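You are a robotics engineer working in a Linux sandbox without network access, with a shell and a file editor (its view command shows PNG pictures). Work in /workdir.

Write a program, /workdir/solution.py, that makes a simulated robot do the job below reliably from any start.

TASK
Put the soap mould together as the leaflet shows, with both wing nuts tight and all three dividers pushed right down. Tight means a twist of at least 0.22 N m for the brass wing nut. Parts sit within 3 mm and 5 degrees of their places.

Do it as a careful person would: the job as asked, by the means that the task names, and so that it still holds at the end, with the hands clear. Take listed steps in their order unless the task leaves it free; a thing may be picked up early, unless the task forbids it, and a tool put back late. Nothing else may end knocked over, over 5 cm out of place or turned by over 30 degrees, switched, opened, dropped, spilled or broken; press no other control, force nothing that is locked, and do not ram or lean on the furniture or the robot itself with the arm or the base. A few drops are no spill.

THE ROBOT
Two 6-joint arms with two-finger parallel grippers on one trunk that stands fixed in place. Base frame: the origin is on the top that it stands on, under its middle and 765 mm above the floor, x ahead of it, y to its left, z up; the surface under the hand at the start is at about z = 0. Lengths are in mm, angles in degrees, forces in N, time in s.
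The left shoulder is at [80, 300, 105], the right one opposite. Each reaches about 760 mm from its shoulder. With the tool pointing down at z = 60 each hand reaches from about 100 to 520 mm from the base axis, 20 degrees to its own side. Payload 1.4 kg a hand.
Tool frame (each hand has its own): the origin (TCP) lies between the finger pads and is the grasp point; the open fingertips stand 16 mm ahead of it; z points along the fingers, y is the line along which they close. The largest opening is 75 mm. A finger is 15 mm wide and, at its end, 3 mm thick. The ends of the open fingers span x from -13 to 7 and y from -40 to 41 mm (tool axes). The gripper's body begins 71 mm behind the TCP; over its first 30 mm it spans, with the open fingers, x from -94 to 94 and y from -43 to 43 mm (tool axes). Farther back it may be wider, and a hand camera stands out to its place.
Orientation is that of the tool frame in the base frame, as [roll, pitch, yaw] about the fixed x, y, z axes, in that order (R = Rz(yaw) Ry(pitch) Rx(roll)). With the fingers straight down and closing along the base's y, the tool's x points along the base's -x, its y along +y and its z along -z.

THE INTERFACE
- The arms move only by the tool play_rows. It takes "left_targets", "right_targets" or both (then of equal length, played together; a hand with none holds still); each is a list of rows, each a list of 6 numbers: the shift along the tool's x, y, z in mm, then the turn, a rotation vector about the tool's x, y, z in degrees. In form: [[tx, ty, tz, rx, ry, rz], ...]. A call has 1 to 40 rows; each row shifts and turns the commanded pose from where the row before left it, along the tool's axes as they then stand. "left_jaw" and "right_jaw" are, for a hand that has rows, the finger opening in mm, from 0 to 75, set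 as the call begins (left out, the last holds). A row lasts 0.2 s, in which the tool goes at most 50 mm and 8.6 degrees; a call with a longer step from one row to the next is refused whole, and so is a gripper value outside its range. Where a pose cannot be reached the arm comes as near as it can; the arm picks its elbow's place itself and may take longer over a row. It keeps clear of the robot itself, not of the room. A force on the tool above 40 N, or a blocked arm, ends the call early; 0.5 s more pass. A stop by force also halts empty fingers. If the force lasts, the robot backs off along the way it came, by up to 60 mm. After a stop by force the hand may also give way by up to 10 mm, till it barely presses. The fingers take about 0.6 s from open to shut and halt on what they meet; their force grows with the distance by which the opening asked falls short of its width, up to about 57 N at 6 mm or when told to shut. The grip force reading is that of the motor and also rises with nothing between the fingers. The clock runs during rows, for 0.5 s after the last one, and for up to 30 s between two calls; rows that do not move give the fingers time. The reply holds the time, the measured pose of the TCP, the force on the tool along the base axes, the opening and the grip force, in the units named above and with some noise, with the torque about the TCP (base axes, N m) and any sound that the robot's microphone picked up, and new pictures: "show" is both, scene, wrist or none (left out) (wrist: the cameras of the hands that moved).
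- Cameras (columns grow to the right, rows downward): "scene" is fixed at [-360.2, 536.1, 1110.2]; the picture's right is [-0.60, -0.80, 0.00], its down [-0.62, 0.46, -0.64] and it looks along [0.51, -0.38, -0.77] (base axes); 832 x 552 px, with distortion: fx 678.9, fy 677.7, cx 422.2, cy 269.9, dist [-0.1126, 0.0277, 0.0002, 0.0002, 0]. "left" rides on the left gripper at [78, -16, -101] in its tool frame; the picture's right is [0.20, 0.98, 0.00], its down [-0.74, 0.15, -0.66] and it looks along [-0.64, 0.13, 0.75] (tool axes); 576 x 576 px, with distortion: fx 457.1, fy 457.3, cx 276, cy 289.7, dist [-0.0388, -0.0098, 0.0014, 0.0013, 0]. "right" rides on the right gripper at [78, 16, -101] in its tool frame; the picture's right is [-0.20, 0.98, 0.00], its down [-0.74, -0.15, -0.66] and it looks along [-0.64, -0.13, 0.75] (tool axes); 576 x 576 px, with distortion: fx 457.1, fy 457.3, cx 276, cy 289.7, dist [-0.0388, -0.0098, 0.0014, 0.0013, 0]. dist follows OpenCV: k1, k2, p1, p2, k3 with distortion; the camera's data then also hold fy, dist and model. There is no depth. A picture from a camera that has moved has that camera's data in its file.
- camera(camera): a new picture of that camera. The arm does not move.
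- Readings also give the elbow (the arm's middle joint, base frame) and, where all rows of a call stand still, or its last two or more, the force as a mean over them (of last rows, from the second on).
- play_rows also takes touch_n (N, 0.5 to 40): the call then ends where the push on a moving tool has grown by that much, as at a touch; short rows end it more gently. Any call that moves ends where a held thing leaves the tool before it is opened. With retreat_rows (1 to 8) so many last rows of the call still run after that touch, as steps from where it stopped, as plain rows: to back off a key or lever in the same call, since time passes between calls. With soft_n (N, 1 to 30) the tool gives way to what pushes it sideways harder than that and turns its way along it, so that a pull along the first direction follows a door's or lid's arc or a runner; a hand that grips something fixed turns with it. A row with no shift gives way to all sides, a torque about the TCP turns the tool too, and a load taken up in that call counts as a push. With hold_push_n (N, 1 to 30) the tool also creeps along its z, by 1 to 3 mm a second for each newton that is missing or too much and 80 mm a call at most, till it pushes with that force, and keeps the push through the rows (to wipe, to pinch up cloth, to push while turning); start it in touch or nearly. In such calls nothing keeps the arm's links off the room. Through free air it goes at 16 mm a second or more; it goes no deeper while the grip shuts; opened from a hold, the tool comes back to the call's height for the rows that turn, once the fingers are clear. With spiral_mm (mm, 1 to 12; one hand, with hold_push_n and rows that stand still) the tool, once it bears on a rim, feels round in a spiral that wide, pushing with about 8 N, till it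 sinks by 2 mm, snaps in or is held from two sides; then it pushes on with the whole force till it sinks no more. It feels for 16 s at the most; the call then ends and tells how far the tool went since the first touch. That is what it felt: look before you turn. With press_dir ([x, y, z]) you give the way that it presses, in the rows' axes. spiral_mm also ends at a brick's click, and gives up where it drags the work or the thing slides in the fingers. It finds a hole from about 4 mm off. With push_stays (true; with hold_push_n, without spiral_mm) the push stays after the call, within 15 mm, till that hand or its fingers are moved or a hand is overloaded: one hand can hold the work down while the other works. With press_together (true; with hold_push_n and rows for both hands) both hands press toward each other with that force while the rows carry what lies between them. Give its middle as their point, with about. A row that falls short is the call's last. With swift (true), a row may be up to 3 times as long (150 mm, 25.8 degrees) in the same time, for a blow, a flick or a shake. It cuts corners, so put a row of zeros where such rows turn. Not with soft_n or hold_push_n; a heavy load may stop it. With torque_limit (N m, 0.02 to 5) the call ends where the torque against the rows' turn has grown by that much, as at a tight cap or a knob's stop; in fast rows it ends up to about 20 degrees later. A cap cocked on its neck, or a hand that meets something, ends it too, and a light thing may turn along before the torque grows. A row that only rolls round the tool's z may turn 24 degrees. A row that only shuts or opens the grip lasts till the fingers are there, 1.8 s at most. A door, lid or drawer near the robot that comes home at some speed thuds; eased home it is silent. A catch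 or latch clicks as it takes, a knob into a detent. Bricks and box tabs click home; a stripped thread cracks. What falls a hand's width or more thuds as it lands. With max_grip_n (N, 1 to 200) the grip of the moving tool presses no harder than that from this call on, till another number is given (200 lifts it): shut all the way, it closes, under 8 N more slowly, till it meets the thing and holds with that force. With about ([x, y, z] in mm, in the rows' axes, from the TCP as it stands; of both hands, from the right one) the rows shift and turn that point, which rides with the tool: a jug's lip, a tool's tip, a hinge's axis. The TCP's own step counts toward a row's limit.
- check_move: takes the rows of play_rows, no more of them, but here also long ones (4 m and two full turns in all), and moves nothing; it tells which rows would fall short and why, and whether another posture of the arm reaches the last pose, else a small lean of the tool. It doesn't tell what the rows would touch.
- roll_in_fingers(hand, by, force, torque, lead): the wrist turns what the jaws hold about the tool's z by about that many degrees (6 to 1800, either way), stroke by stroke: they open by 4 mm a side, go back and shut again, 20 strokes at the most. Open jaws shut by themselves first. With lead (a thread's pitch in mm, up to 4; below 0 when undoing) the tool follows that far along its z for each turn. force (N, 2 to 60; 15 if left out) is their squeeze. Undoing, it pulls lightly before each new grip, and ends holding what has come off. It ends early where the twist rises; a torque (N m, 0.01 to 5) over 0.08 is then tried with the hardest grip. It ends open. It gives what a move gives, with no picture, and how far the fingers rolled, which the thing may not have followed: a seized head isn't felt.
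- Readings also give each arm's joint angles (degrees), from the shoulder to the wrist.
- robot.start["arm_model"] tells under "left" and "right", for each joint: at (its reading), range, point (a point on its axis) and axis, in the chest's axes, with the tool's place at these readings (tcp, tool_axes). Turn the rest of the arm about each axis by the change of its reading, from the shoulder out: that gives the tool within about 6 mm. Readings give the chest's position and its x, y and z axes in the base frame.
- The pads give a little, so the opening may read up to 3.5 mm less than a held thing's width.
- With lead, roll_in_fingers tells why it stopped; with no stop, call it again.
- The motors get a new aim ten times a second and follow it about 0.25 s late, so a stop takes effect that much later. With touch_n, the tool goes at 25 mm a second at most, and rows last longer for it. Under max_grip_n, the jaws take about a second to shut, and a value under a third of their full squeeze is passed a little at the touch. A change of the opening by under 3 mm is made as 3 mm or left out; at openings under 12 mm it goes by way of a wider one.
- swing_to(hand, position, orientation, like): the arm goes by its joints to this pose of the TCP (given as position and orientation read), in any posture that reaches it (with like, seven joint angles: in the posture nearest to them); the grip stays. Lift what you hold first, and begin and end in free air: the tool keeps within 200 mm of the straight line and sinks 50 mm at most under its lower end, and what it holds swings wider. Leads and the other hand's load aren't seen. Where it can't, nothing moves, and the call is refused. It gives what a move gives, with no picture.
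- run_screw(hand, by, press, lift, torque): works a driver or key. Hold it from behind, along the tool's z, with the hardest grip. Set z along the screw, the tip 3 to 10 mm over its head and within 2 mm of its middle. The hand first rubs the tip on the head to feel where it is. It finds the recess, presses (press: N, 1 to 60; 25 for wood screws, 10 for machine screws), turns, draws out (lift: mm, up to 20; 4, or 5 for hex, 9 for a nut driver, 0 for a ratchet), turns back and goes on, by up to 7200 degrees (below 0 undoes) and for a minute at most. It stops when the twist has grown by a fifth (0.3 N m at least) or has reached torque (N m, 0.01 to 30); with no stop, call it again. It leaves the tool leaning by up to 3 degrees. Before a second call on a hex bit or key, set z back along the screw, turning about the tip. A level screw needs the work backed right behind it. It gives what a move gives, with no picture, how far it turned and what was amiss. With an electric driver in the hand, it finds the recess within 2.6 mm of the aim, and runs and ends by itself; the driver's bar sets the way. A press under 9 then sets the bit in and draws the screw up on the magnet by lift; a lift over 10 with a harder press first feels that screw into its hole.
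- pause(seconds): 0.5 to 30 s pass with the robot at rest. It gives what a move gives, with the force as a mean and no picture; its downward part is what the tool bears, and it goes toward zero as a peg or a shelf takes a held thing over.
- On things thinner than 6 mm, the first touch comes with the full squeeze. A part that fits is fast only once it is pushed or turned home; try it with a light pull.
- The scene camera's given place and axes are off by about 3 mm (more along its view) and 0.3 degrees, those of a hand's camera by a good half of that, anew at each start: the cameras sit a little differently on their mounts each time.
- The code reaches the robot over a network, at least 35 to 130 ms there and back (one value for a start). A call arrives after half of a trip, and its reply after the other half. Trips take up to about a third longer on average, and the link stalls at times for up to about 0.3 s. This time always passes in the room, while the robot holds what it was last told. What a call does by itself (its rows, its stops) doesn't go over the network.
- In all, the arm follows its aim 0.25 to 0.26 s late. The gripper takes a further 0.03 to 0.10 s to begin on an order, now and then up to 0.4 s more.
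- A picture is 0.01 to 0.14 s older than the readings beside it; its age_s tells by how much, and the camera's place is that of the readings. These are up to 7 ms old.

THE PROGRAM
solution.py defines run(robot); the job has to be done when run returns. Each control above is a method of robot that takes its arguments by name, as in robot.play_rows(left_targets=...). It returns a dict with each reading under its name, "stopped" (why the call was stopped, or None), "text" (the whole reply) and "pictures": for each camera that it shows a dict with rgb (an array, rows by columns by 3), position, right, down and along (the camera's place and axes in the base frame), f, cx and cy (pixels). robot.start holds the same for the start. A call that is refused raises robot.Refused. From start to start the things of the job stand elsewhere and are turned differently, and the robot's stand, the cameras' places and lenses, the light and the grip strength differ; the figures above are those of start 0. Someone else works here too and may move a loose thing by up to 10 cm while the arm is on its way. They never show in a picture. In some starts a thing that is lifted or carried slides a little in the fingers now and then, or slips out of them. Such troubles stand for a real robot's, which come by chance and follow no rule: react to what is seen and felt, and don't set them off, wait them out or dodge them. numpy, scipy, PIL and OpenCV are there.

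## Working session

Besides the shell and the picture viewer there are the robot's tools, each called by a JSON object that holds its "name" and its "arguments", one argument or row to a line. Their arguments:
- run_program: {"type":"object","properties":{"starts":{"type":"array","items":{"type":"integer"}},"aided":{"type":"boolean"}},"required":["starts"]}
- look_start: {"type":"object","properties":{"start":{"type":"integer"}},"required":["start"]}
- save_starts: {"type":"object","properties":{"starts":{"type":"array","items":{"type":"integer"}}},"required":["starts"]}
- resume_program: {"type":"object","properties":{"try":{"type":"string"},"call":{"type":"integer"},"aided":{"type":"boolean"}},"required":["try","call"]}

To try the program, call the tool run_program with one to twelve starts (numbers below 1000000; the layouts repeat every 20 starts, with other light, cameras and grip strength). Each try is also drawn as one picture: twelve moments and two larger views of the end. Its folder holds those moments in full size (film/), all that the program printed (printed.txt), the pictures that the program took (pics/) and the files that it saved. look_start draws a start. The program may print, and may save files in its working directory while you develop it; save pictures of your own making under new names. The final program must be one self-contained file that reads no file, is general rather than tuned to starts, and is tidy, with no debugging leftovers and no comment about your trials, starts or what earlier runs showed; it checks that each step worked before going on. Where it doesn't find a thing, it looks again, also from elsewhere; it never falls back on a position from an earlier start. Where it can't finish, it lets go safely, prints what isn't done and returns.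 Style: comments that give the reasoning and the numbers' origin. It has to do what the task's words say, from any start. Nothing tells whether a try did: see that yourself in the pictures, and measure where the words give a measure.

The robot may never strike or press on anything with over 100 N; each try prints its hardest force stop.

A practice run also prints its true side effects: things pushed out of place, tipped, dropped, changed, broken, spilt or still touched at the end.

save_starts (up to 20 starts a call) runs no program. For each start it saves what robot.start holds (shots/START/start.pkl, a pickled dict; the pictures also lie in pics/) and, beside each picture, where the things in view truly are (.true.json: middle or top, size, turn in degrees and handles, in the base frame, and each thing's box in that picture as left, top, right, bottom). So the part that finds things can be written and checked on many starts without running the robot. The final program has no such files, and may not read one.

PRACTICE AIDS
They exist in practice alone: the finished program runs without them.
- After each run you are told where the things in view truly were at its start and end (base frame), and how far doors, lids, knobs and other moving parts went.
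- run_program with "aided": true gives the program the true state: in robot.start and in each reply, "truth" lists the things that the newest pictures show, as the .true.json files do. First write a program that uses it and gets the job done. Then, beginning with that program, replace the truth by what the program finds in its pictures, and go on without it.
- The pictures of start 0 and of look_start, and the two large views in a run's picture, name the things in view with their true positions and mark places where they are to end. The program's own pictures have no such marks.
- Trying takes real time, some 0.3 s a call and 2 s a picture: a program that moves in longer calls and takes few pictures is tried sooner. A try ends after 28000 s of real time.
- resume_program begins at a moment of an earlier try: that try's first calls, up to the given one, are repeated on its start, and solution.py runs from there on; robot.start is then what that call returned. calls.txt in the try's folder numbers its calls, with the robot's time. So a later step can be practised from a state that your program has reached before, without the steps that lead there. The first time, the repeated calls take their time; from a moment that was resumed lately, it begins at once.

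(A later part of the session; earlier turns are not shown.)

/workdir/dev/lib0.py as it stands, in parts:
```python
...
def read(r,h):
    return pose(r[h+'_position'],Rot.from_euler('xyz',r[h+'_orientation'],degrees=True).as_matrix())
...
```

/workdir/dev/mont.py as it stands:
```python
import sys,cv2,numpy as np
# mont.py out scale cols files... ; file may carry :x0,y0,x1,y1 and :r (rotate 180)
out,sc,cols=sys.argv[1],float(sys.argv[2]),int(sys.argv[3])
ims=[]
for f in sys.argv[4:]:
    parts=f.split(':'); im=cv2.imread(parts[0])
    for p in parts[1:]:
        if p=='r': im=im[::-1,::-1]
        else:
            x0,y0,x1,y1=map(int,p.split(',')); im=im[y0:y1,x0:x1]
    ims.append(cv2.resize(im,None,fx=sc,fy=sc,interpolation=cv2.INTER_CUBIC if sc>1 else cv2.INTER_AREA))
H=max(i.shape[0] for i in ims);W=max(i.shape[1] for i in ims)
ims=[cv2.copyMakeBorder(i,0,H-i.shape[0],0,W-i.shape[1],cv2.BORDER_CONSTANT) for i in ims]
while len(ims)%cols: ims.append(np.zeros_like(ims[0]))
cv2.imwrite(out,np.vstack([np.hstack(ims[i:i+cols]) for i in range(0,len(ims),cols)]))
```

{"name": "run_program", "arguments": {
  "starts": [124,125,126,127,128,129,130,131,132,133,134,135]
}}

```text
start 124: the program ran to its end; ended at 948 s after 621 calls; force stops 0; side effects: none; picture: runs/046_start124/film.png
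truly, at the start (base frame, mm): soap mould base middle [307.0, 28.0, 46.0], turned -94.0 degrees; soap mould side middle [364.0, 375.0, 38.0], turned -4.0 degrees; soap mould end middle [359.0, -195.0, 36.0], turned -94.0 degrees; short soap divider middle [249.0, -327.0, 42.0], turned -4.0 degrees; soap mould side middle [358.0, 305.0, 38.0], turned -4.0 degrees; soap mould end middle [354.0, -265.0, 36.0], turned -94.0 degrees; short soap divider middle [373.0, -336.0, 42.0], turned -4.0 degrees; long soap divider middle [353.0, 235.0, 42.0], turned -4.0 degrees; brass wing nut middle [211.0, -150.0, 17.0], turned -59.0 degrees; brass wing nut middle [197.0, -288.0, 17.0], turned -171.0 degrees; left soap mould parts board middle [358.0, 305.0, 12.0], turned -94.0 degrees; right soap mould parts board middle [315.0, -253.0, 12.0], turned -94.0 degrees; soap mould leaflet middle [576.0, 7.0, 133.0], turned -93.0 degrees
truly, at the end (base frame, mm): soap mould base middle [310.0, 23.0, 46.0], turned -94.0 degrees; soap mould side middle [361.0, 19.0, 46.0], turned -94.0 degrees; soap mould end middle [319.0, 134.0, 48.0], turned 86.0 degrees; short soap divider middle [308.0, -9.0, 54.0], turned 176.0 degrees; soap mould side middle [260.0, 26.0, 46.0], turned -94.0 degrees; soap mould end middle [302.0, -90.0, 48.0], turned -94.0 degrees; short soap divider middle [312.0, 53.0, 54.0], turned -4.0 degrees; long soap divider middle [310.0, 22.0, 54.0], turned -94.0 degrees; brass wing nut middle [320.0, 144.0, 87.0], turned 175.0 degrees; brass wing nut middle [301.0, -99.0, 87.0], turned 4.0 degrees; left soap mould parts board middle [358.0, 305.0, 12.0], turned -94.0 degrees; right soap mould parts board middle [315.0, -254.0, 12.0], turned -94.0 degrees;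 soap mould leaflet middle [576.0, 7.0, 133.0], turned -93.0 degrees
The mould is together.

start 125: the program ran to its end; ended at 984 s after 648 calls; force stops 0; side effects: none; picture: runs/046_start125/film.png
truly, at the start (base frame, mm): soap mould base middle [309.0, -4.0, 46.0], turned -98.0 degrees; soap mould side middle [426.0, 327.0, 38.0], turned -9.0 degrees; soap mould end middle [347.0, -230.0, 36.0], turned -98.0 degrees; short soap divider middle [229.0, -354.0, 42.0], turned -8.0 degrees; soap mould side middle [415.0, 258.0, 38.0], turned -9.0 degrees; soap mould end middle [337.0, -300.0, 36.0], turned -98.0 degrees; short soap divider middle [352.0, -372.0, 42.0], turned -8.0 degrees; long soap divider middle [403.0, 189.0, 42.0], turned -9.0 degrees; brass wing nut middle [171.0, -197.0, 17.0], turned -159.0 degrees; brass wing nut middle [195.0, -275.0, 17.0], turned -117.0 degrees; left soap mould parts board middle [415.0, 258.0, 12.0], turned -99.0 degrees; right soap mould parts board middle [299.0, -286.0, 12.0], turned -98.0 degrees; soap mould leaflet middle [606.0, -58.0, 133.0], turned -98.0 degrees
truly, at the end (base frame, mm): soap mould base middle [314.0, -6.0, 46.0], turned -100.0 degrees; soap mould side middle [263.0, 3.0, 46.0], turned -99.0 degrees; soap mould end middle [332.0, 105.0, 48.0], turned 80.0 degrees; short soap divider middle [309.0, -37.0, 54.0], turned 171.0 degrees; soap mould side middle [364.0, -14.0, 46.0], turned -99.0 degrees; soap mould end middle [295.0, -117.0, 48.0], turned -100.0 degrees; short soap divider middle [319.0, 24.0, 54.0], turned -9.0 degrees; long soap divider middle [314.0, -6.0, 54.0], turned -99.0 degrees; brass wing nut middle [294.0, -126.0, 87.0], turned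 -25.0 degrees; brass wing nut middle [334.0, 115.0, 87.0], turned 171.0 degrees; left soap mould parts board middle [415.0, 258.0, 12.0], turned -99.0 degrees; right soap mould parts board middle [299.0, -286.0, 12.0], turned -98.0 degrees; soap mould leaflet middle [606.0, -58.0, 133.0], turned -98.0 degrees
The mould is together.

start 126: the program ran to its end; ended at 945 s after 649 calls; force stops 0; side effects: none; picture: runs/046_start126/film.png
truly, at the start (base frame, mm): soap mould base middle [251.0, 83.0, 46.0], turned -83.0 degrees; soap mould side middle [261.0, 432.0, 38.0], turned 2.0 degrees; soap mould end middle [319.0, -135.0, 36.0], turned -88.0 degrees; short soap divider middle [224.0, -278.0, 42.0], turned 2.0 degrees; soap mould side middle [263.0, 362.0, 38.0], turned 2.0 degrees; soap mould end middle [322.0, -205.0, 36.0], turned -88.0 degrees; short soap divider middle [349.0, -274.0, 42.0], turned 2.0 degrees; long soap divider middle [266.0, 292.0, 42.0], turned 2.0 degrees; brass wing nut middle [151.0, -113.0, 16.0], turned 103.0 degrees; brass wing nut middle [203.0, -198.0, 17.0], turned -62.0 degrees; left soap mould parts board middle [263.0, 362.0, 12.0], turned -88.0 degrees; right soap mould parts board middle [281.0, -198.0, 12.0], turned -88.0 degrees; soap mould leaflet middle [512.0, 90.0, 133.0], turned -87.0 degrees
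truly, at the end (base frame, mm): soap mould base middle [249.0, 79.0, 46.0], turned -86.0 degrees; soap mould side middle [300.0, 82.0, 46.0], turned -86.0 degrees; soap mould end middle [243.0, 192.0, 48.0], turned 94.0 degrees; short soap divider middle [251.0, 49.0, 54.0], turned -176.0 degrees; soap mould side middle [199.0, 76.0, 46.0], turned -86.0 degrees; soap mould end middle [257.0, -33.0, 48.0], turned -86.0 degrees; short soap divider middle [248.0, 110.0, 54.0], turned 4.0 degrees; long soap divider middle [249.0, 80.0, 54.0], turned -86.0 degrees; brass wing nut middle [242.0, 201.0, 87.0], turned 24.0 degrees; brass wing nut middle [257.0, -42.0, 87.0], turned 169.0 degrees; left soap mould parts board middle [263.0, 362.0, 12.0], turned -88.0 degrees; right soap mould parts board middle [281.0, -198.0, 12.0], turned -88.0 degrees; soap mould leaflet middle [512.0, 90.0, 133.0], turned -87.0 degrees
The mould is together.

start 127: the program ran to its end; ended at 976 s after 687 calls; force stops 0; side effects: none; picture: runs/046_start127/film.png
truly, at the start (base frame, mm): soap mould base middle [306.0, 66.0, 46.0], turned -93.0 degrees; soap mould side middle [384.0, 412.0, 38.0], turned -5.0 degrees; soap mould end middle [364.0, -157.0, 36.0], turned -93.0 degrees; short soap divider middle [257.0, -290.0, 42.0], turned -3.0 degrees; soap mould side middle [378.0, 342.0, 38.0], turned -5.0 degrees; soap mould end middle [360.0, -226.0, 36.0], turned -93.0 degrees; short soap divider middle [382.0, -297.0, 42.0], turned -3.0 degrees; long soap divider middle [372.0, 272.0, 42.0], turned -5.0 degrees; brass wing nut middle [213.0, -242.0, 17.0], turned -108.0 degrees; left soap mould parts board middle [378.0, 342.0, 12.0], turned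 -95.0 degrees; right soap mould parts board middle [321.0, -216.0, 12.0], turned -93.0 degrees; soap mould leaflet middle [594.0, 43.0, 133.0], turned -94.0 degrees
truly, at the end (base frame, mm): soap mould base middle [308.0, 66.0, 46.0], turned -93.0 degrees; soap mould side middle [359.0, 63.0, 46.0], turned -93.0 degrees; soap mould end middle [302.0, -47.0, 48.0], turned -93.0 degrees; short soap divider middle [306.0, 35.0, 54.0], turned 178.0 degrees; soap mould side middle [257.0, 68.0, 46.0], turned -93.0 degrees; soap mould end middle [314.0, 177.0, 48.0], turned 87.0 degrees; short soap divider middle [309.0, 96.0, 54.0], turned -3.0 degrees; long soap divider middle [308.0, 65.0, 54.0], turned -93.0 degrees; brass wing nut middle [301.0, -56.0, 87.0], turned -27.0 degrees; brass wing nut middle [315.0, 188.0, 87.0], turned -119.0 degrees; left soap mould parts board middle [378.0, 342.0, 12.0], turned -95.0 degrees; right soap mould parts board middle [321.0, -216.0, 12.0], turned -93.0 degrees; soap mould leaflet middle [594.0, 43.0, 133.0], turned -94.0 degrees
The mould is together.

start 128: the program ran to its end; ended at 1139 s after 769 calls; force stops 0; side effects: none; picture: runs/046_start128/film.png
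truly, at the start (base frame, mm): soap mould base middle [293.0, 47.0, 46.0], turned -85.0 degrees; soap mould side middle [306.0, 393.0, 38.0], turned 5.0 degrees; soap mould end middle [380.0, -165.0, 36.0], turned -85.0 degrees; short soap divider middle [292.0, -312.0, 42.0], turned 5.0 degrees; soap mould side middle [311.0, 324.0, 38.0], turned 5.0 degrees; soap mould end middle [386.0, -235.0, 36.0], turned -85.0 degrees; short soap divider middle [416.0, -302.0, 42.0], turned 5.0 degrees; long soap divider middle [317.0, 254.0, 42.0], turned 5.0 degrees; brass wing nut middle [224.0, -187.0, 17.0], turned 31.0 degrees; brass wing nut middle [239.0, -251.0, 17.0], turned -108.0 degrees; right soap mould parts board middle [345.0, -230.0, 12.0], turned -85.0 degrees; left soap mould parts board middle [311.0, 324.0, 12.0], turned -85.0 degrees; soap mould leaflet middle [573.0, 64.0, 133.0], turned -84.0 degrees
truly, at the end (base frame, mm): soap mould base middle [296.0, 49.0, 46.0], turned -83.0 degrees; soap mould side middle [347.0, 55.0, 46.0], turned -83.0 degrees; soap mould end middle [282.0, 160.0, 48.0], turned 97.0 degrees; short soap divider middle [299.0, 18.0, 54.0], turned 7.0 degrees; soap mould side middle [245.0, 43.0, 46.0], turned -83.0 degrees; soap mould end middle [310.0, -63.0, 48.0], turned -83.0 degrees; short soap divider middle [292.0, 79.0, 54.0], turned 7.0 degrees; long soap divider middle [296.0, 49.0, 54.0], turned -83.0 degrees; brass wing nut middle [281.0, 171.0, 87.0], turned 31.0 degrees; brass wing nut middle [311.0, -72.0, 87.0], turned 70.0 degrees; left soap mould parts board middle [311.0, 324.0, 12.0], turned -85.0 degrees; right soap mould parts board middle [345.0, -230.0, 12.0], turned -85.0 degrees; soap mould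 leaflet middle [573.0, 64.0, 133.0], turned -84.0 degrees
The mould is together.

start 129: the program ran to its end; ended at 1016 s after 697 calls; force stops 0; side effects: none; picture: runs/046_start129/film.png
truly, at the start (base frame, mm): soap mould base middle [252.0, 104.0, 46.0], turned -93.0 degrees; soap mould side middle [298.0, 452.0, 38.0], turned -3.0 degrees; soap mould end middle [312.0, -118.0, 36.0], turned -93.0 degrees; short soap divider middle [205.0, -253.0, 42.0], turned -3.0 degrees; soap mould side middle [295.0, 382.0, 38.0], turned -3.0 degrees; soap mould end middle [309.0, -188.0, 36.0], turned -93.0 degrees; short soap divider middle [330.0, -258.0, 42.0], turned -3.0 degrees; long soap divider middle [292.0, 312.0, 42.0], turned -3.0 degrees; brass wing nut middle [145.0, -70.0, 17.0], turned 160.0 degrees; brass wing nut middle [164.0, -201.0, 17.0], turned -179.0 degrees; left soap mould parts board middle [295.0, 382.0, 12.0], turned -93.0 degrees; right soap mould parts board middle [269.0, -177.0, 12.0], turned -93.0 degrees; soap mould leaflet middle [522.0, 91.0, 133.0], turned -92.0 degrees
truly, at the end (base frame, mm): soap mould base middle [254.0, 103.0, 46.0], turned -95.0 degrees; soap mould side middle [203.0, 108.0, 46.0], turned -95.0 degrees; soap mould end middle [243.0, -9.0, 48.0], turned -95.0 degrees; short soap divider middle [251.0, 73.0, 54.0], turned 175.0 degrees; soap mould side middle [304.0, 98.0, 46.0], turned -95.0 degrees; soap mould end middle [264.0, 215.0, 48.0], turned 85.0 degrees; short soap divider middle [256.0, 134.0, 54.0], turned -5.0 degrees; long soap divider middle [253.0, 103.0, 54.0], turned -95.0 degrees; brass wing nut middle [265.0, 225.0, 87.0], turned 122.0 degrees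; brass wing nut middle [242.0, -18.0, 87.0], turned -170.0 degrees; left soap mould parts board middle [295.0, 382.0, 12.0], turned -93.0 degrees; right soap mould parts board middle [269.0, -177.0, 12.0], turned -93.0 degrees; soap mould leaflet middle [522.0, 91.0, 133.0], turned -92.0 degrees
The mould is together.

start 130: the program ran to its end; ended at 1006 s after 708 calls; force stops 0; side effects: none; picture: runs/046_start130/film.png
truly, at the start (base frame, mm): soap mould base middle [310.0, 70.0, 46.0], turned -85.0 degrees; soap mould side middle [357.0, 430.0, 38.0], turned 2.0 degrees; soap mould end middle [395.0, -136.0, 36.0], turned -85.0 degrees; short soap divider middle [308.0, -284.0, 42.0], turned 5.0 degrees; soap mould side middle [360.0, 360.0, 38.0], turned 2.0 degrees; soap mould end middle [401.0, -206.0, 36.0], turned -85.0 degrees; short soap divider middle [432.0, -273.0, 42.0], turned 5.0 degrees; long soap divider middle [362.0, 290.0, 42.0], turned 2.0 degrees; brass wing nut middle [275.0, -175.0, 17.0], turned -51.0 degrees; left soap mould parts board middle [360.0, 360.0, 12.0], turned -88.0 degrees; right soap mould parts board middle [361.0, -201.0, 12.0], turned -85.0 degrees; soap mould leaflet middle [610.0, 89.0, 133.0], turned -87.0 degrees
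truly, at the end (base frame, mm): soap mould base middle [311.0, 67.0, 46.0], turned -87.0 degrees; soap mould side middle [362.0, 69.0, 46.0], turned -87.0 degrees; soap mould end middle [306.0, 179.0, 48.0], turned 93.0 degrees; short soap divider middle [313.0, 36.0, 54.0], turned -177.0 degrees; soap mould side middle [261.0, 65.0, 46.0], turned -87.0 degrees; soap mould end middle [317.0, -45.0, 48.0], turned -88.0 degrees; short soap divider middle [310.0, 97.0, 54.0], turned 3.0 degrees; long soap divider middle [312.0, 67.0, 54.0], turned -87.0 degrees; brass wing nut middle [306.0, 189.0, 87.0], turned -86.0 degrees; brass wing nut middle [317.0, -55.0, 87.0], turned -22.0 degrees; left soap mould parts board middle [360.0, 360.0, 12.0], turned -88.0 degrees; right soap mould parts board middle [361.0, -201.0, 12.0], turned -85.0 degrees; soap mould leaflet middle [610.0, 89.0, 133.0], turned -87.0 degrees
The mould is together.

start 131: the program ran to its end; ended at 997 s after 660 calls; force stops 0; side effects: none; picture: runs/046_start131/film.png
truly, at the start (base frame, mm): soap mould base middle [312.0, 69.0, 46.0], turned -98.0 degrees; soap mould side middle [392.0, 411.0, 38.0], turned -8.0 degrees; soap mould end middle [351.0, -158.0, 36.0], turned -98.0 degrees; soap mould side middle [382.0, 342.0, 38.0], turned -8.0 degrees; soap mould end middle [341.0, -227.0, 36.0], turned -98.0 degrees; short soap divider middle [356.0, -299.0, 42.0], turned -8.0 degrees; long soap divider middle [372.0, 272.0, 42.0], turned -8.0 degrees; brass wing nut middle [240.0, -138.0, 17.0], turned 62.0 degrees; brass wing nut middle [207.0, -209.0, 20.0], turned -98.0 degrees; left soap mould parts board middle [381.0, 342.0, 12.0], turned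 -98.0 degrees; right soap mould parts board middle [302.0, -213.0, 12.0], turned -98.0 degrees; soap mould leaflet middle [580.0, 30.0, 133.0], turned -97.0 degrees
truly, at the end (base frame, mm): soap mould base middle [312.0, 71.0, 46.0], turned -98.0 degrees; soap mould side middle [363.0, 64.0, 46.0], turned -98.0 degrees; soap mould end middle [326.0, 182.0, 48.0], turned 82.0 degrees; short soap divider middle [308.0, 39.0, 54.0], turned 173.0 degrees; soap mould side middle [261.0, 78.0, 46.0], turned -97.0 degrees; soap mould end middle [298.0, -41.0, 48.0], turned -98.0 degrees; short soap divider middle [316.0, 101.0, 54.0], turned -7.0 degrees; long soap divider middle [312.0, 71.0, 54.0], turned -97.0 degrees; brass wing nut middle [328.0, 192.0, 87.0], turned -21.0 degrees; brass wing nut middle [296.0, -50.0, 87.0], turned 162.0 degrees; left soap mould parts board middle [382.0, 342.0, 12.0], turned -98.0 degrees; right soap mould parts board middle [302.0, -213.0, 12.0], turned -98.0 degrees; soap mould leaflet middle [580.0, 30.0, 133.0], turned -97.0 degrees
The mould is together.

start 132: the program ran to its end; ended at 1096 s after 774 calls; force stops 0; side effects: none; picture: runs/046_start132/film.png
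truly, at the start (base frame, mm): soap mould base middle [315.0, 62.0, 46.0], turned -89.0 degrees; soap mould side middle [377.0, 412.0, 38.0], turned -4.0 degrees; soap mould end middle [374.0, -155.0, 36.0], turned -92.0 degrees; short soap divider middle [269.0, -291.0, 42.0], turned -2.0 degrees; soap mould side middle [372.0, 342.0, 38.0], turned -4.0 degrees; soap mould end middle [372.0, -225.0, 36.0], turned -92.0 degrees; short soap divider middle [394.0, -295.0, 42.0], turned -2.0 degrees; long soap divider middle [367.0, 272.0, 42.0], turned -4.0 degrees; brass wing nut middle [186.0, -137.0, 9.0], turned 164.0 degrees; brass wing nut middle [200.0, -196.0, 17.0], turned -34.0 degrees; left soap mould parts board middle [372.0, 342.0, 12.0], turned -94.0 degrees; right soap mould parts board middle [332.0, -215.0, 12.0], turned -92.0 degrees; soap mould leaflet middle [592.0, 46.0, 133.0], turned -93.0 degrees
truly, at the end (base frame, mm): soap mould base middle [318.0, 62.0, 46.0], turned -88.0 degrees; soap mould side middle [368.0, 63.0, 46.0], turned -88.0 degrees; soap mould end middle [321.0, -51.0, 48.0], turned -89.0 degrees; short soap divider middle [318.0, 30.0, 54.0], turned 2.0 degrees; soap mould side middle [266.0, 60.0, 46.0], turned -88.0 degrees; soap mould end middle [314.0, 173.0, 48.0], turned 92.0 degrees; short soap divider middle [317.0, 92.0, 54.0], turned 1.0 degrees; long soap divider middle [318.0, 61.0, 54.0], turned -88.0 degrees; brass wing nut middle [314.0, 184.0, 87.0], turned -161.0 degrees; brass wing nut middle [321.0, -60.0, 87.0], turned -9.0 degrees; left soap mould parts board middle [372.0, 342.0, 12.0], turned -94.0 degrees; right soap mould parts board middle [332.0, -214.0, 12.0], turned -92.0 degrees; soap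 mould leaflet middle [592.0, 46.0, 133.0], turned -93.0 degrees
The mould is together.

start 133: the program ran to its end; ended at 1025 s after 705 calls; force stops 1, the hardest at 40 N; side effects: none; picture: runs/046_start133/film.png
truly, at the start (base frame, mm): soap mould base middle [256.0, 128.0, 46.0], turned -89.0 degrees; soap mould side middle [288.0, 486.0, 38.0], turned 3.0 degrees; soap mould end middle [319.0, -78.0, 36.0], turned -88.0 degrees; short soap divider middle [223.0, -220.0, 42.0], turned 2.0 degrees; soap mould side middle [292.0, 416.0, 38.0], turned 3.0 degrees; soap mould end middle [321.0, -148.0, 36.0], turned -88.0 degrees; short soap divider middle [348.0, -217.0, 42.0], turned 2.0 degrees; long soap divider middle [295.0, 346.0, 42.0], turned 3.0 degrees; brass wing nut middle [171.0, -77.0, 17.0], turned -142.0 degrees; brass wing nut middle [167.0, -161.0, 17.0], turned 43.0 degrees; left soap mould parts board middle [291.0, 416.0, 12.0], turned -87.0 degrees; soap mould leaflet middle [546.0, 148.0, 133.0], turned -86.0 degrees; right soap mould parts board middle [280.0, -141.0, 12.0], turned -88.0 degrees
truly, at the end (base frame, mm): soap mould base middle [261.0, 128.0, 46.0], turned -86.0 degrees; soap mould side middle [210.0, 124.0, 46.0], turned -86.0 degrees; soap mould end middle [269.0, 16.0, 48.0], turned -86.0 degrees; short soap divider middle [262.0, 97.0, 54.0], turned -176.0 degrees; soap mould side middle [311.0, 132.0, 46.0], turned -86.0 degrees; soap mould end middle [252.0, 240.0, 48.0], turned 94.0 degrees; short soap divider middle [258.0, 159.0, 54.0], turned 4.0 degrees; long soap divider middle [260.0, 128.0, 54.0], turned -86.0 degrees; brass wing nut middle [252.0, 250.0, 87.0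], turned -51.0 degrees; brass wing nut middle [270.0, 7.0, 87.0], turned 103.0 degrees; left soap mould parts board middle [291.0, 416.0, 12.0], turned -87.0 degrees; soap mould leaflet middle [546.0, 148.0, 133.0], turned -86.0 degrees; right soap mould parts board middle [281.0, -141.0, 12.0], turned -88.0 degrees
The mould is together.

start 134: the program ran to its end; ended at 881 s after 629 calls; force stops 0; side effects: none; picture: runs/046_start134/film.png
truly, at the start (base frame, mm): soap mould base middle [289.0, 106.0, 46.0], turned -94.0 degrees; soap mould side middle [384.0, 443.0, 38.0], turned -4.0 degrees; soap mould end middle [349.0, -118.0, 36.0], turned -93.0 degrees; short soap divider middle [241.0, -251.0, 42.0], turned -3.0 degrees; soap mould side middle [379.0, 373.0, 38.0], turned -4.0 degrees; soap mould end middle [345.0, -187.0, 36.0], turned -93.0 degrees; short soap divider middle [366.0, -258.0, 42.0], turned -3.0 degrees; long soap divider middle [374.0, 303.0, 42.0], turned -4.0 degrees; brass wing nut middle [214.0, -107.0, 20.0], turned -93.0 degrees; brass wing nut middle [203.0, -202.0, 17.0], turned -116.0 degrees; left soap mould parts board middle [379.0, 373.0, 12.0], turned -94.0 degrees; right soap mould parts board middle [305.0, -177.0, 12.0], turned -93.0 degrees; soap mould leaflet middle [599.0, 77.0, 133.0], turned -93.0 degrees
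truly, at the end (base frame, mm): soap mould base middle [292.0, 106.0, 46.0], turned -95.0 degrees; soap mould side middle [343.0, 101.0, 46.0], turned -95.0 degrees; soap mould end middle [303.0, 218.0, 48.0], turned 85.0 degrees; short soap divider middle [289.0, 75.0, 54.0], turned 175.0 degrees; soap mould side middle [241.0, 110.0, 46.0], turned -95.0 degrees; soap mould end middle [282.0, -6.0, 48.0], turned -95.0 degrees; short soap divider middle [295.0, 136.0, 54.0], turned -5.0 degrees; long soap divider middle [292.0, 106.0, 54.0], turned -95.0 degrees; brass wing nut middle [281.0, -15.0, 87.0], turned -105.0 degrees; brass wing nut middle [304.0, 228.0, 87.0], turned -67.0 degrees; left soap mould parts board middle [379.0, 373.0, 12.0], turned -94.0 degrees; right soap mould parts board middle [305.0, -176.0, 12.0], turned -93.0 degrees; soap mould leaflet middle [599.0, 77.0, 133.0], turned -93.0 degrees
The mould is together.

start 135: the program ran to its end; ended at 1119 s after 760 calls; force stops 0; side effects: none; picture: runs/046_start135/film.png
truly, at the start (base frame, mm): soap mould base middle [295.0, 93.0, 46.0], turned -95.0 degrees; soap mould side middle [386.0, 433.0, 38.0], turned -7.0 degrees; soap mould end middle [345.0, -132.0, 36.0], turned -95.0 degrees; short soap divider middle [233.0, -262.0, 42.0], turned -5.0 degrees; soap mould side middle [378.0, 363.0, 38.0], turned -7.0 degrees; soap mould end middle [338.0, -201.0, 36.0], turned -95.0 degrees; short soap divider middle [357.0, -273.0, 42.0], turned -5.0 degrees; long soap divider middle [370.0, 294.0, 42.0], turned -7.0 degrees; brass wing nut middle [201.0, -92.0, 17.0], turned -153.0 degrees; left soap mould parts board middle [378.0, 363.0, 12.0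], turned -97.0 degrees; right soap mould parts board middle [299.0, -189.0, 12.0], turned -95.0 degrees; soap mould leaflet middle [584.0, 57.0, 133.0], turned -96.0 degrees
truly, at the end (base frame, mm): soap mould base middle [297.0, 93.0, 46.0], turned -96.0 degrees; soap mould side middle [348.0, 87.0, 46.0], turned -96.0 degrees; soap mould end middle [286.0, -20.0, 48.0], turned -96.0 degrees; short soap divider middle [300.0, 123.0, 54.0], turned 174.0 degrees; soap mould side middle [246.0, 97.0, 46.0], turned -96.0 degrees; soap mould end middle [308.0, 204.0, 48.0], turned 84.0 degrees; short soap divider middle [294.0, 61.0, 54.0], turned -5.0 degrees; long soap divider middle [297.0, 92.0, 54.0], turned -95.0 degrees; brass wing nut middle [308.0, 214.0, 87.0], turned -32.0 degrees; brass wing nut middle [285.0, -29.0, 87.0], turned 137.0 degrees; left soap mould parts board middle [378.0, 363.0, 12.0], turned -97.0 degrees; right soap mould parts board middle [299.0, -189.0, 12.0], turned -95.0 degrees; soap mould leaflet middle [584.0, 57.0, 133.0], turned -96.0 degrees
The mould is together.
```

View /workdir/runs/046_start128/film.png

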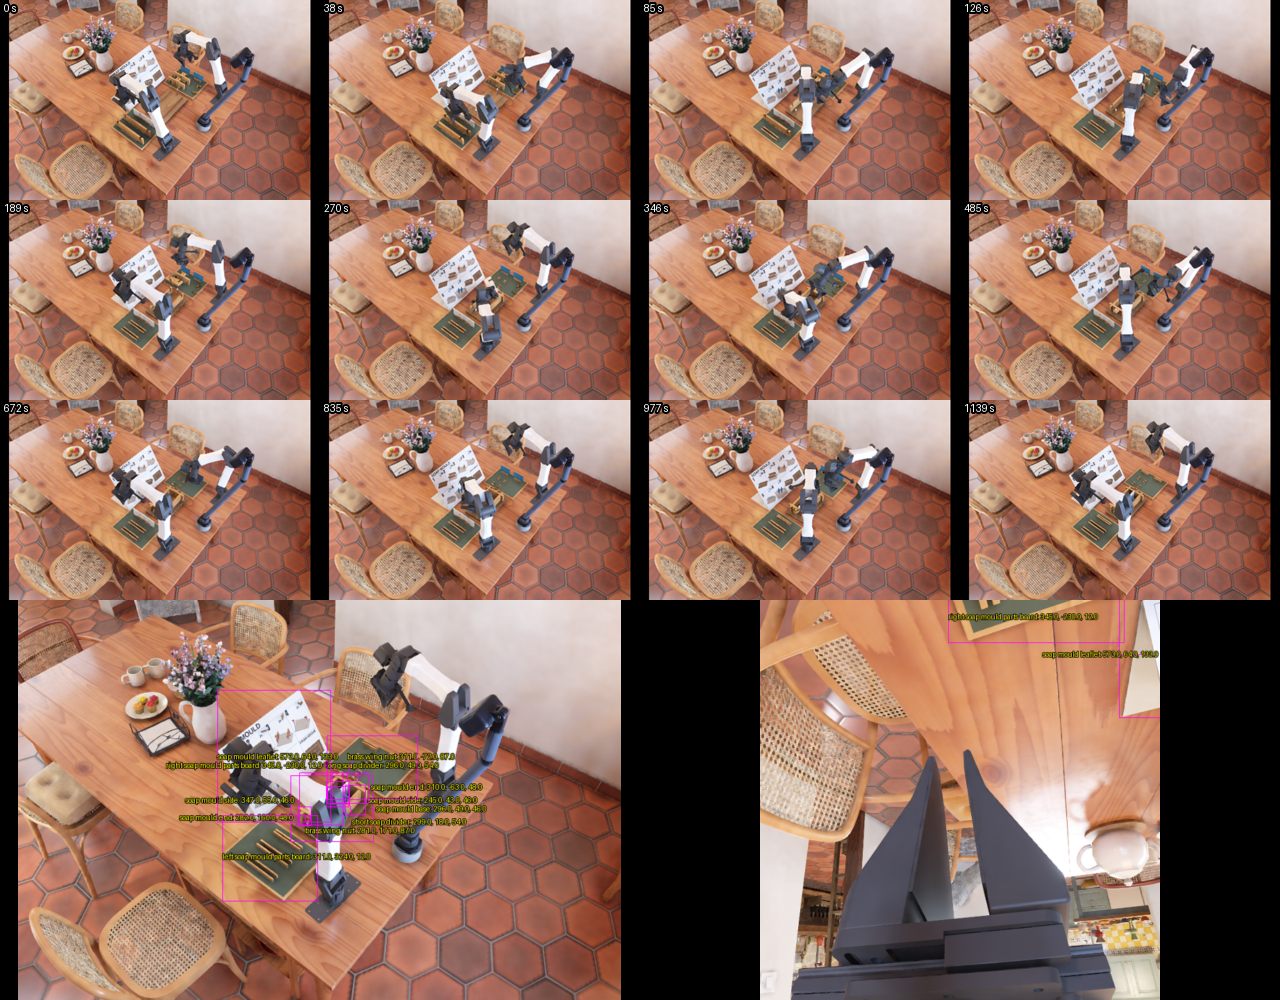

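```bash
cd /workdir; ls runs/046_start128 | head; head -c 1500 runs/046_start128/calls.txt; grep -il "thud" runs/046_*/calls.txt
```

```text
calls.txt
film
film.png
pics
printed.txt
solution.py
1 3.8 s check_move
2 3.8 s check_move
3 5.3 s play_rows
4 5.4 s check_move
5 5.5 s check_move
6 6.9 s play_rows
7 7.0 s camera
8 7.2 s camera
9 7.5 s camera
10 8.1 s check_move
11 8.2 s check_move
12 11.1 s play_rows
13 11.1 s camera
14 11.7 s check_move
15 11.8 s check_move
16 14.2 s play_rows
17 14.3 s camera
18 14.9 s check_move
19 15.0 s check_move
20 18.3 s play_rows
21 18.4 s camera
22 18.9 s check_move
23 19.0 s check_move
24 22.5 s play_rows
25 22.7 s camera
26 23.2 s check_move
27 23.3 s check_move
28 23.3 s check_move
29 23.4 s check_move
30 23.5 s check_move
31 23.6 s check_move
32 23.6 s check_move
33 29.6 s play_rows
34 29.7 s camera
35 31.8 s check_move
36 31.8 s check_move
37 31.9 s check_move
38 38.0 s play_rows
39 38.0 s camera
40 40.4 s check_move
41 40.5 s check_move
42 40.6 s check_move
43 40.7 s check_move
44 46.8 s play_rows
45 46.9 s camera
46 49.1 s check_move
47 49.2 s check_move
48 49.4 s check_move
49 57.0 s play_rows
50 57.0 s camera
51 61.6 s play_rows
52 61.7 s check_move
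53 61.8 s check_move
54 61.9 s check_move
55 62.0 s check_move
56 62.0 s check_move
57 64.9 s play_rows
58 65.0 s camera
59 66.7 s play_rows
60 66.8 s camera
61 68.5 s play_rows
62 69.5 s play_rows
63 71.1 s play_rows
64 71.2 s camera
65 71.5 s check_move
66 71.6 s check_move
67 71.8 s check_move
68 71.9 s check_move
69 78.9 s play_rows
70 79.0 s camera
71 79.4 s check_move
72 79.5 s check_move
73 79.6 s check_move
74 79.7 s check_move
75 83.5 s play_rows
76 83.6 s camera
77 84.# notes (dev)
```

```bash
cd /workdir && python3 dev/mont.py v/a.png 0.55 4 $(for s in 124 125 126 127 128 129 130 131 132 133 134 135; do ls runs/046_start$s/pics/*.png | sort -t/ -k4 -n | tail -1; done) && python3 - <<'EOF'
import glob,re
import numpy as np
rows=[]
for f in sorted(glob.glob('/workdir/runs/04[0-5]_*/log.txt')):
    L=open(f).read().split('\n'); tw=[]; st=[]
    for l in L:
        if '  twist' in l: tw.append(float(l.split('twist')[1].split()[1]))
        elif '  stroke' in l: st.append(float(l.split()[-1]))
        elif ' tight ' in l:
            rows.append((f.split('/')[-2],np.median(st[:-1]) if len(st)>1 else np.nan,tw)); tw=[]; st=[]
for r in rows[::3]: print(r[0],'%.2f'%r[1],r[2])
print(len(rows),np.nanpercentile([r[1] for r in rows],[0,5,50,95,100]),np.percentile([r[2][-1] for r in rows if r[2]],[0,5,50,95,100]))
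EOF
```

```text
040_start23 0.05 [0.22, 0.33, 0.23, 0.32, 0.38, 0.31, 0.55, 0.34]
040_start39 0.07 [0.21, 0.19, 0.27, 0.25, 0.25, 0.29, 0.24, 0.22, 0.26, 0.27, 0.35, 0.37]
040_start47 0.08 [0.22, 0.15, 0.42, 0.47]
040_start49 0.05 [0.25, 0.23, 0.32, 0.28, 0.31, 0.35, 0.27, 0.29, 0.49, 0.34]
040_start51 0.07 [0.22, 0.26, 0.28, 0.29, 0.27, 0.35, 0.34]
040_start52 0.08 [0.18, 0.26, 0.22, 0.32, 0.33, 0.31, 0.32, 0.33, 0.39, 0.47]
040_start54 0.06 [0.23, 0.23, 0.25, 0.27, 0.39, 0.37]
040_start55 0.06 [0.17, 0.25, 0.26, 0.32, 0.32, 0.31, 0.32, 0.34, 0.38]
041_start41 0.06 [0.21, 0.28, 0.21, 0.3, 0.33, 0.35, 0.38]
041_start62 0.08 [0.25, 0.2, 0.32, 0.34, 0.36]
041_start63 0.04 [0.18, 0.28, 0.22, 0.24, 0.3, 0.38, 0.35]
041_start69 0.04 [0.25, 0.24, 0.24, 0.22, 0.23, 0.23, 0.25, 0.34, 0.32, 0.34, 0.43]
041_start71 0.04 [0.19, 0.2, 0.23, 0.26, 0.34, 0.3, 0.19, 0.3, 0.29, 0.47, 0.45]
041_start74 0.06 [0.22, 0.23, 0.26, 0.26, 0.24, 0.21, 0.26, 0.24, 0.28, 0.25, 0.22, 0.3, 0.4, 0.44]
041_start75 0.05 [0.15, 0.23, 0.26, 0.23, 0.28, 0.29, 0.29, 0.4, 0.38]
041_start79 0.05 [0.23, 0.34, 0.32, 0.39, 0.38]
042_start101 0.08 [0.21, 0.25, 0.28, 0.32, 0.35, 0.32, 0.35, 0.37]
042_start60 0.07 [0.25, 0.29, 0.29, 0.3, 0.31, 0.32, 0.36, 0.37]
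042_start61 0.07 [0.19, 0.24, 0.27, 0.32, 0.3, 0.33, 0.37, 0.3, 0.28, 0.51, 0.51]
042_start67 0.06 [0.27, 0.26, 0.26, 0.29, 0.29, 0.36, 0.33, 0.41, 0.41]
042_start68 0.07 [0.17, 0.19, 0.25, 0.29, 0.28, 0.36, 0.29, 0.35, 0.44]
042_start72 0.06 [0.27, 0.28, 0.31, 0.35, 0.32, 0.33, 0.41, 0.41]
042_start81 0.08 [0.24, 0.23, 0.25, 0.24, 0.23, 0.32, 0.4, 0.5]
043_start65 0.07 [0.23, 0.27, 0.38, 0.32, 0.27, 0.29, 0.42, 0.37]
043_start70 0.08 [0.22, 0.16, 0.18, 0.21, 0.36, 0.32, 0.4, 0.42]
043_start83 0.06 [0.24, 0.26, 0.26, 0.35, 0.49]
043_start87 0.08 [0.22, 0.25, 0.29, 0.26, 0.29, 0.28, 0.27, 0.37, 0.46]
043_start91 0.06 [0.27, 0.17, 0.27, 0.29, 0.32, 0.36, 0.37]
043_start93 0.08 [0.21, 0.22, 0.26, 0.32, 0.32, 0.28, 0.36, 0.33, 0.41, 0.41]
045_start114 0.06 [0.25, 0.23, 0.16, 0.29, 0.35, 0.42]
045_start115 0.08 [0.19, 0.22, 0.28, 0.22, 0.29, 0.27, 0.34, 0.31, 0.32, 0.44, 0.49]
045_start117 0.06 [0.3, 0.22, 0.34, 0.43]
045_start118 0.05 [0.16, 0.27, 0.24, 0.32, 0.3, 0.33, 0.36, 0.35]
045_start120 0.04 [0.29, 0.28, 0.29, 0.31, 0.36, 0.2, 0.35, 0.33, 0.43, 0.47]
045_start82 0.05 [0.19, 0.28, 0.23, 0.24, 0.27, 0.34, 0.33, 0.31, 0.3, 0.37, 0.5]
103 [0.04   0.0405 0.06   0.08   0.09  ] [0.34 0.34 0.38 0.5  0.53]
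```

View /workdir/v/a.png

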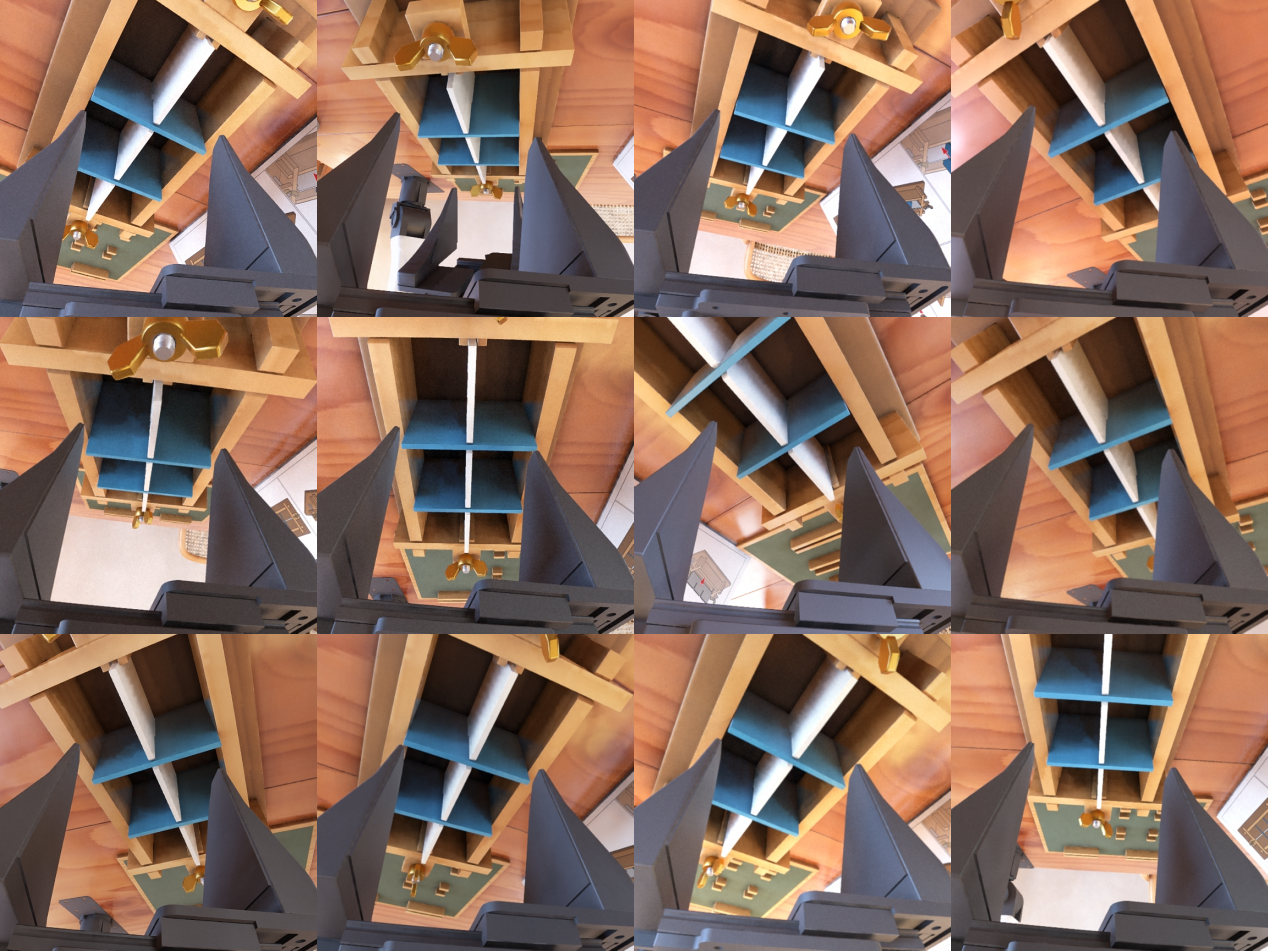

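```bash
cd /workdir && ls -d runs/033* runs/032* runs/034*; grep -h "twist\|spanner\|dry\|crack" runs/033_*/log.txt | cut -c1-130 | head -70; cat dev/x30.py | head -50
```

```text
runs/032_start18
runs/033_start18
runs/034_start20
runs/034_start21
runs/034_start22
runs/034_start23
runs/034_start24
runs/034_start25
runs/034_start26
runs/034_start28
def experiment(job):
    job.park()
    rnd = np.random.default_rng(0); out = []
    for arm, count in ((job.right, 900), (job.left, 300)):
        N = 40000
        T = shift(rnd.uniform(60, 330, N), -arm.side * rnd.uniform(-480, 120, N), rnd.uniform(10, 260, N)) @ turn(Z, rnd.uniform(0, 360, N)) @ turn(Y, 65 * np.sqrt(rnd.uniform(0, 1, N))) @ turn(Z, rnd.uniform(0, 360, N)) @ DOWN
        q = solve_joints(arm.side, T); q = q[joint_margin(q) > 2]
        g = arm.own_gap(q, 75); q = q[(g > -25) & (g < 55) & (arm.gap_to_other(q) > 60)][:count]
        for k in q:
            path = np.linspace(arm.limb.joints.q, k, 13)[1:]
            aims = chain(arm.side, path)[-1]
            rows = to_vector(inverse(np.concatenate([[arm.aim], aims[:-1]])) @ aims)
            text = job.robot.r.check_move(**{arm.name + "_targets": rows.tolist()})["text"]
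            out.append((arm.side, k, text))
    pickle.dump(out, open('checks.pkl', 'wb'))grep: runs/033_*/log.txt: No such file or directory
```

```bash
cd /workdir && cat > dev/t64.py <<'EOF'
import glob,re,cv2
import numpy as np
rows=[]
for f in sorted(glob.glob('/workdir/runs/04[0-5]_*/log.txt')):
    L=open(f).read().split('\n'); tw=[]
    for l in L:
        if '  twist' in l:
            v=l.split('twist')[1].replace('[',' ').replace(']',' ').split(); tw.append([float(x) for x in v])
        elif ' tight ' in l:
            if tw: rows.append(np.array(tw))
            tw=[]
im=np.full((600,1000,3),255,np.uint8); r=np.random.default_rng(0)
for t in (0.1,0.2,0.3,0.4,0.5): cv2.line(im,(0,int(600-t*1000)),(1000,int(600-t*1000)),(200,200,200)); cv2.putText(im,str(t),(0,int(600-t*1000)),0,.5,(0,0,0))
for a in range(0,100,10): cv2.putText(im,str(-a),(950-a*10,590),0,.5,(0,0,0))
A=[]
for w in rows:
    x=w[:,0]-w[-1,0]; P=np.c_[950-x*10,600-w[:,1]*1000].astype(np.int32); cv2.polylines(im,[P],False,tuple(map(int,r.integers(0,220,3))),1,cv2.LINE_AA); A+=list(zip(x,w[:,1]))
A=np.array(A)
for lo in range(0,90,5):
    v=A[(A[:,0]>=lo)&(A[:,0]<lo+5),1]
    if len(v): print(lo,len(v),v.mean().round(3),v.std().round(3))
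cv2.imwrite('/workdir/v/a.png',im)
print(np.percentile([w[0,0]-w[-1,0] for w in rows],[0,10,25,50,75,90,100]))
np.set_printoptions(suppress=True,precision=2); print(rows[3]); print(rows[12])
EOF
python3 dev/t64.py
```

```text
0 206 0.388 0.047
5 80 0.305 0.02
10 88 0.299 0.045
15 78 0.284 0.049
20 83 0.27 0.04
25 52 0.261 0.044
30 45 0.242 0.039
35 33 0.235 0.041
40 21 0.231 0.038
45 16 0.217 0.026
50 10 0.202 0.038
55 4 0.178 0.022
[-156.15  -141.212   20.      33.75    44.375   51.      59.   ]
[[ 88.08   0.21  16.5    1.9   -2.8    8.5   -1.97]
 [ 78.33   0.19  16.5   -1.2    0.1    4.8   -2.06]
 [ 67.08   0.27  16.5   -0.1    1.2    5.7   -2.07]
 [ 61.83   0.25  16.5    2.    -2.1    7.9   -2.18]
 [ 55.08   0.25  16.5    0.    -0.     8.8   -2.34]
 [ 50.     0.29  16.5    0.3   -1.     9.9   -2.57]
 [ 52.96   0.24  16.3    1.8   -1.9    4.3   -3.53]
 [ 50.     0.22  16.7    2.5   -2.2    3.6   -3.61]
 [229.08   0.26  16.5   -3.1    0.6    3.9   -2.23]
 [223.08   0.27  16.7   -2.7    2.4    3.4   -2.49]
 [217.83   0.35  16.7   -3.7    2.4    5.2   -2.68]
 [213.83   0.37  16.7   -5.3    2.8    2.5   -2.33]]
[[216.4    0.22  16.4   -0.7   -1.2    6.5    0.24]
 [207.4    0.26  16.4   -2.1   -2.9    5.4   -0.08]
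 [201.4    0.28  16.4    0.3   -1.     7.8   -0.01]
 [196.9    0.29  16.4   -0.9   -1.1    7.    -0.33]
 [192.9    0.27  16.4   -0.2   -0.1    8.3   -0.34]
 [187.65   0.35  16.4   -0.8    0.9    7.8   -0.34]
 [183.65   0.34  16.4    1.3    1.6    8.8   -0.05]]
```

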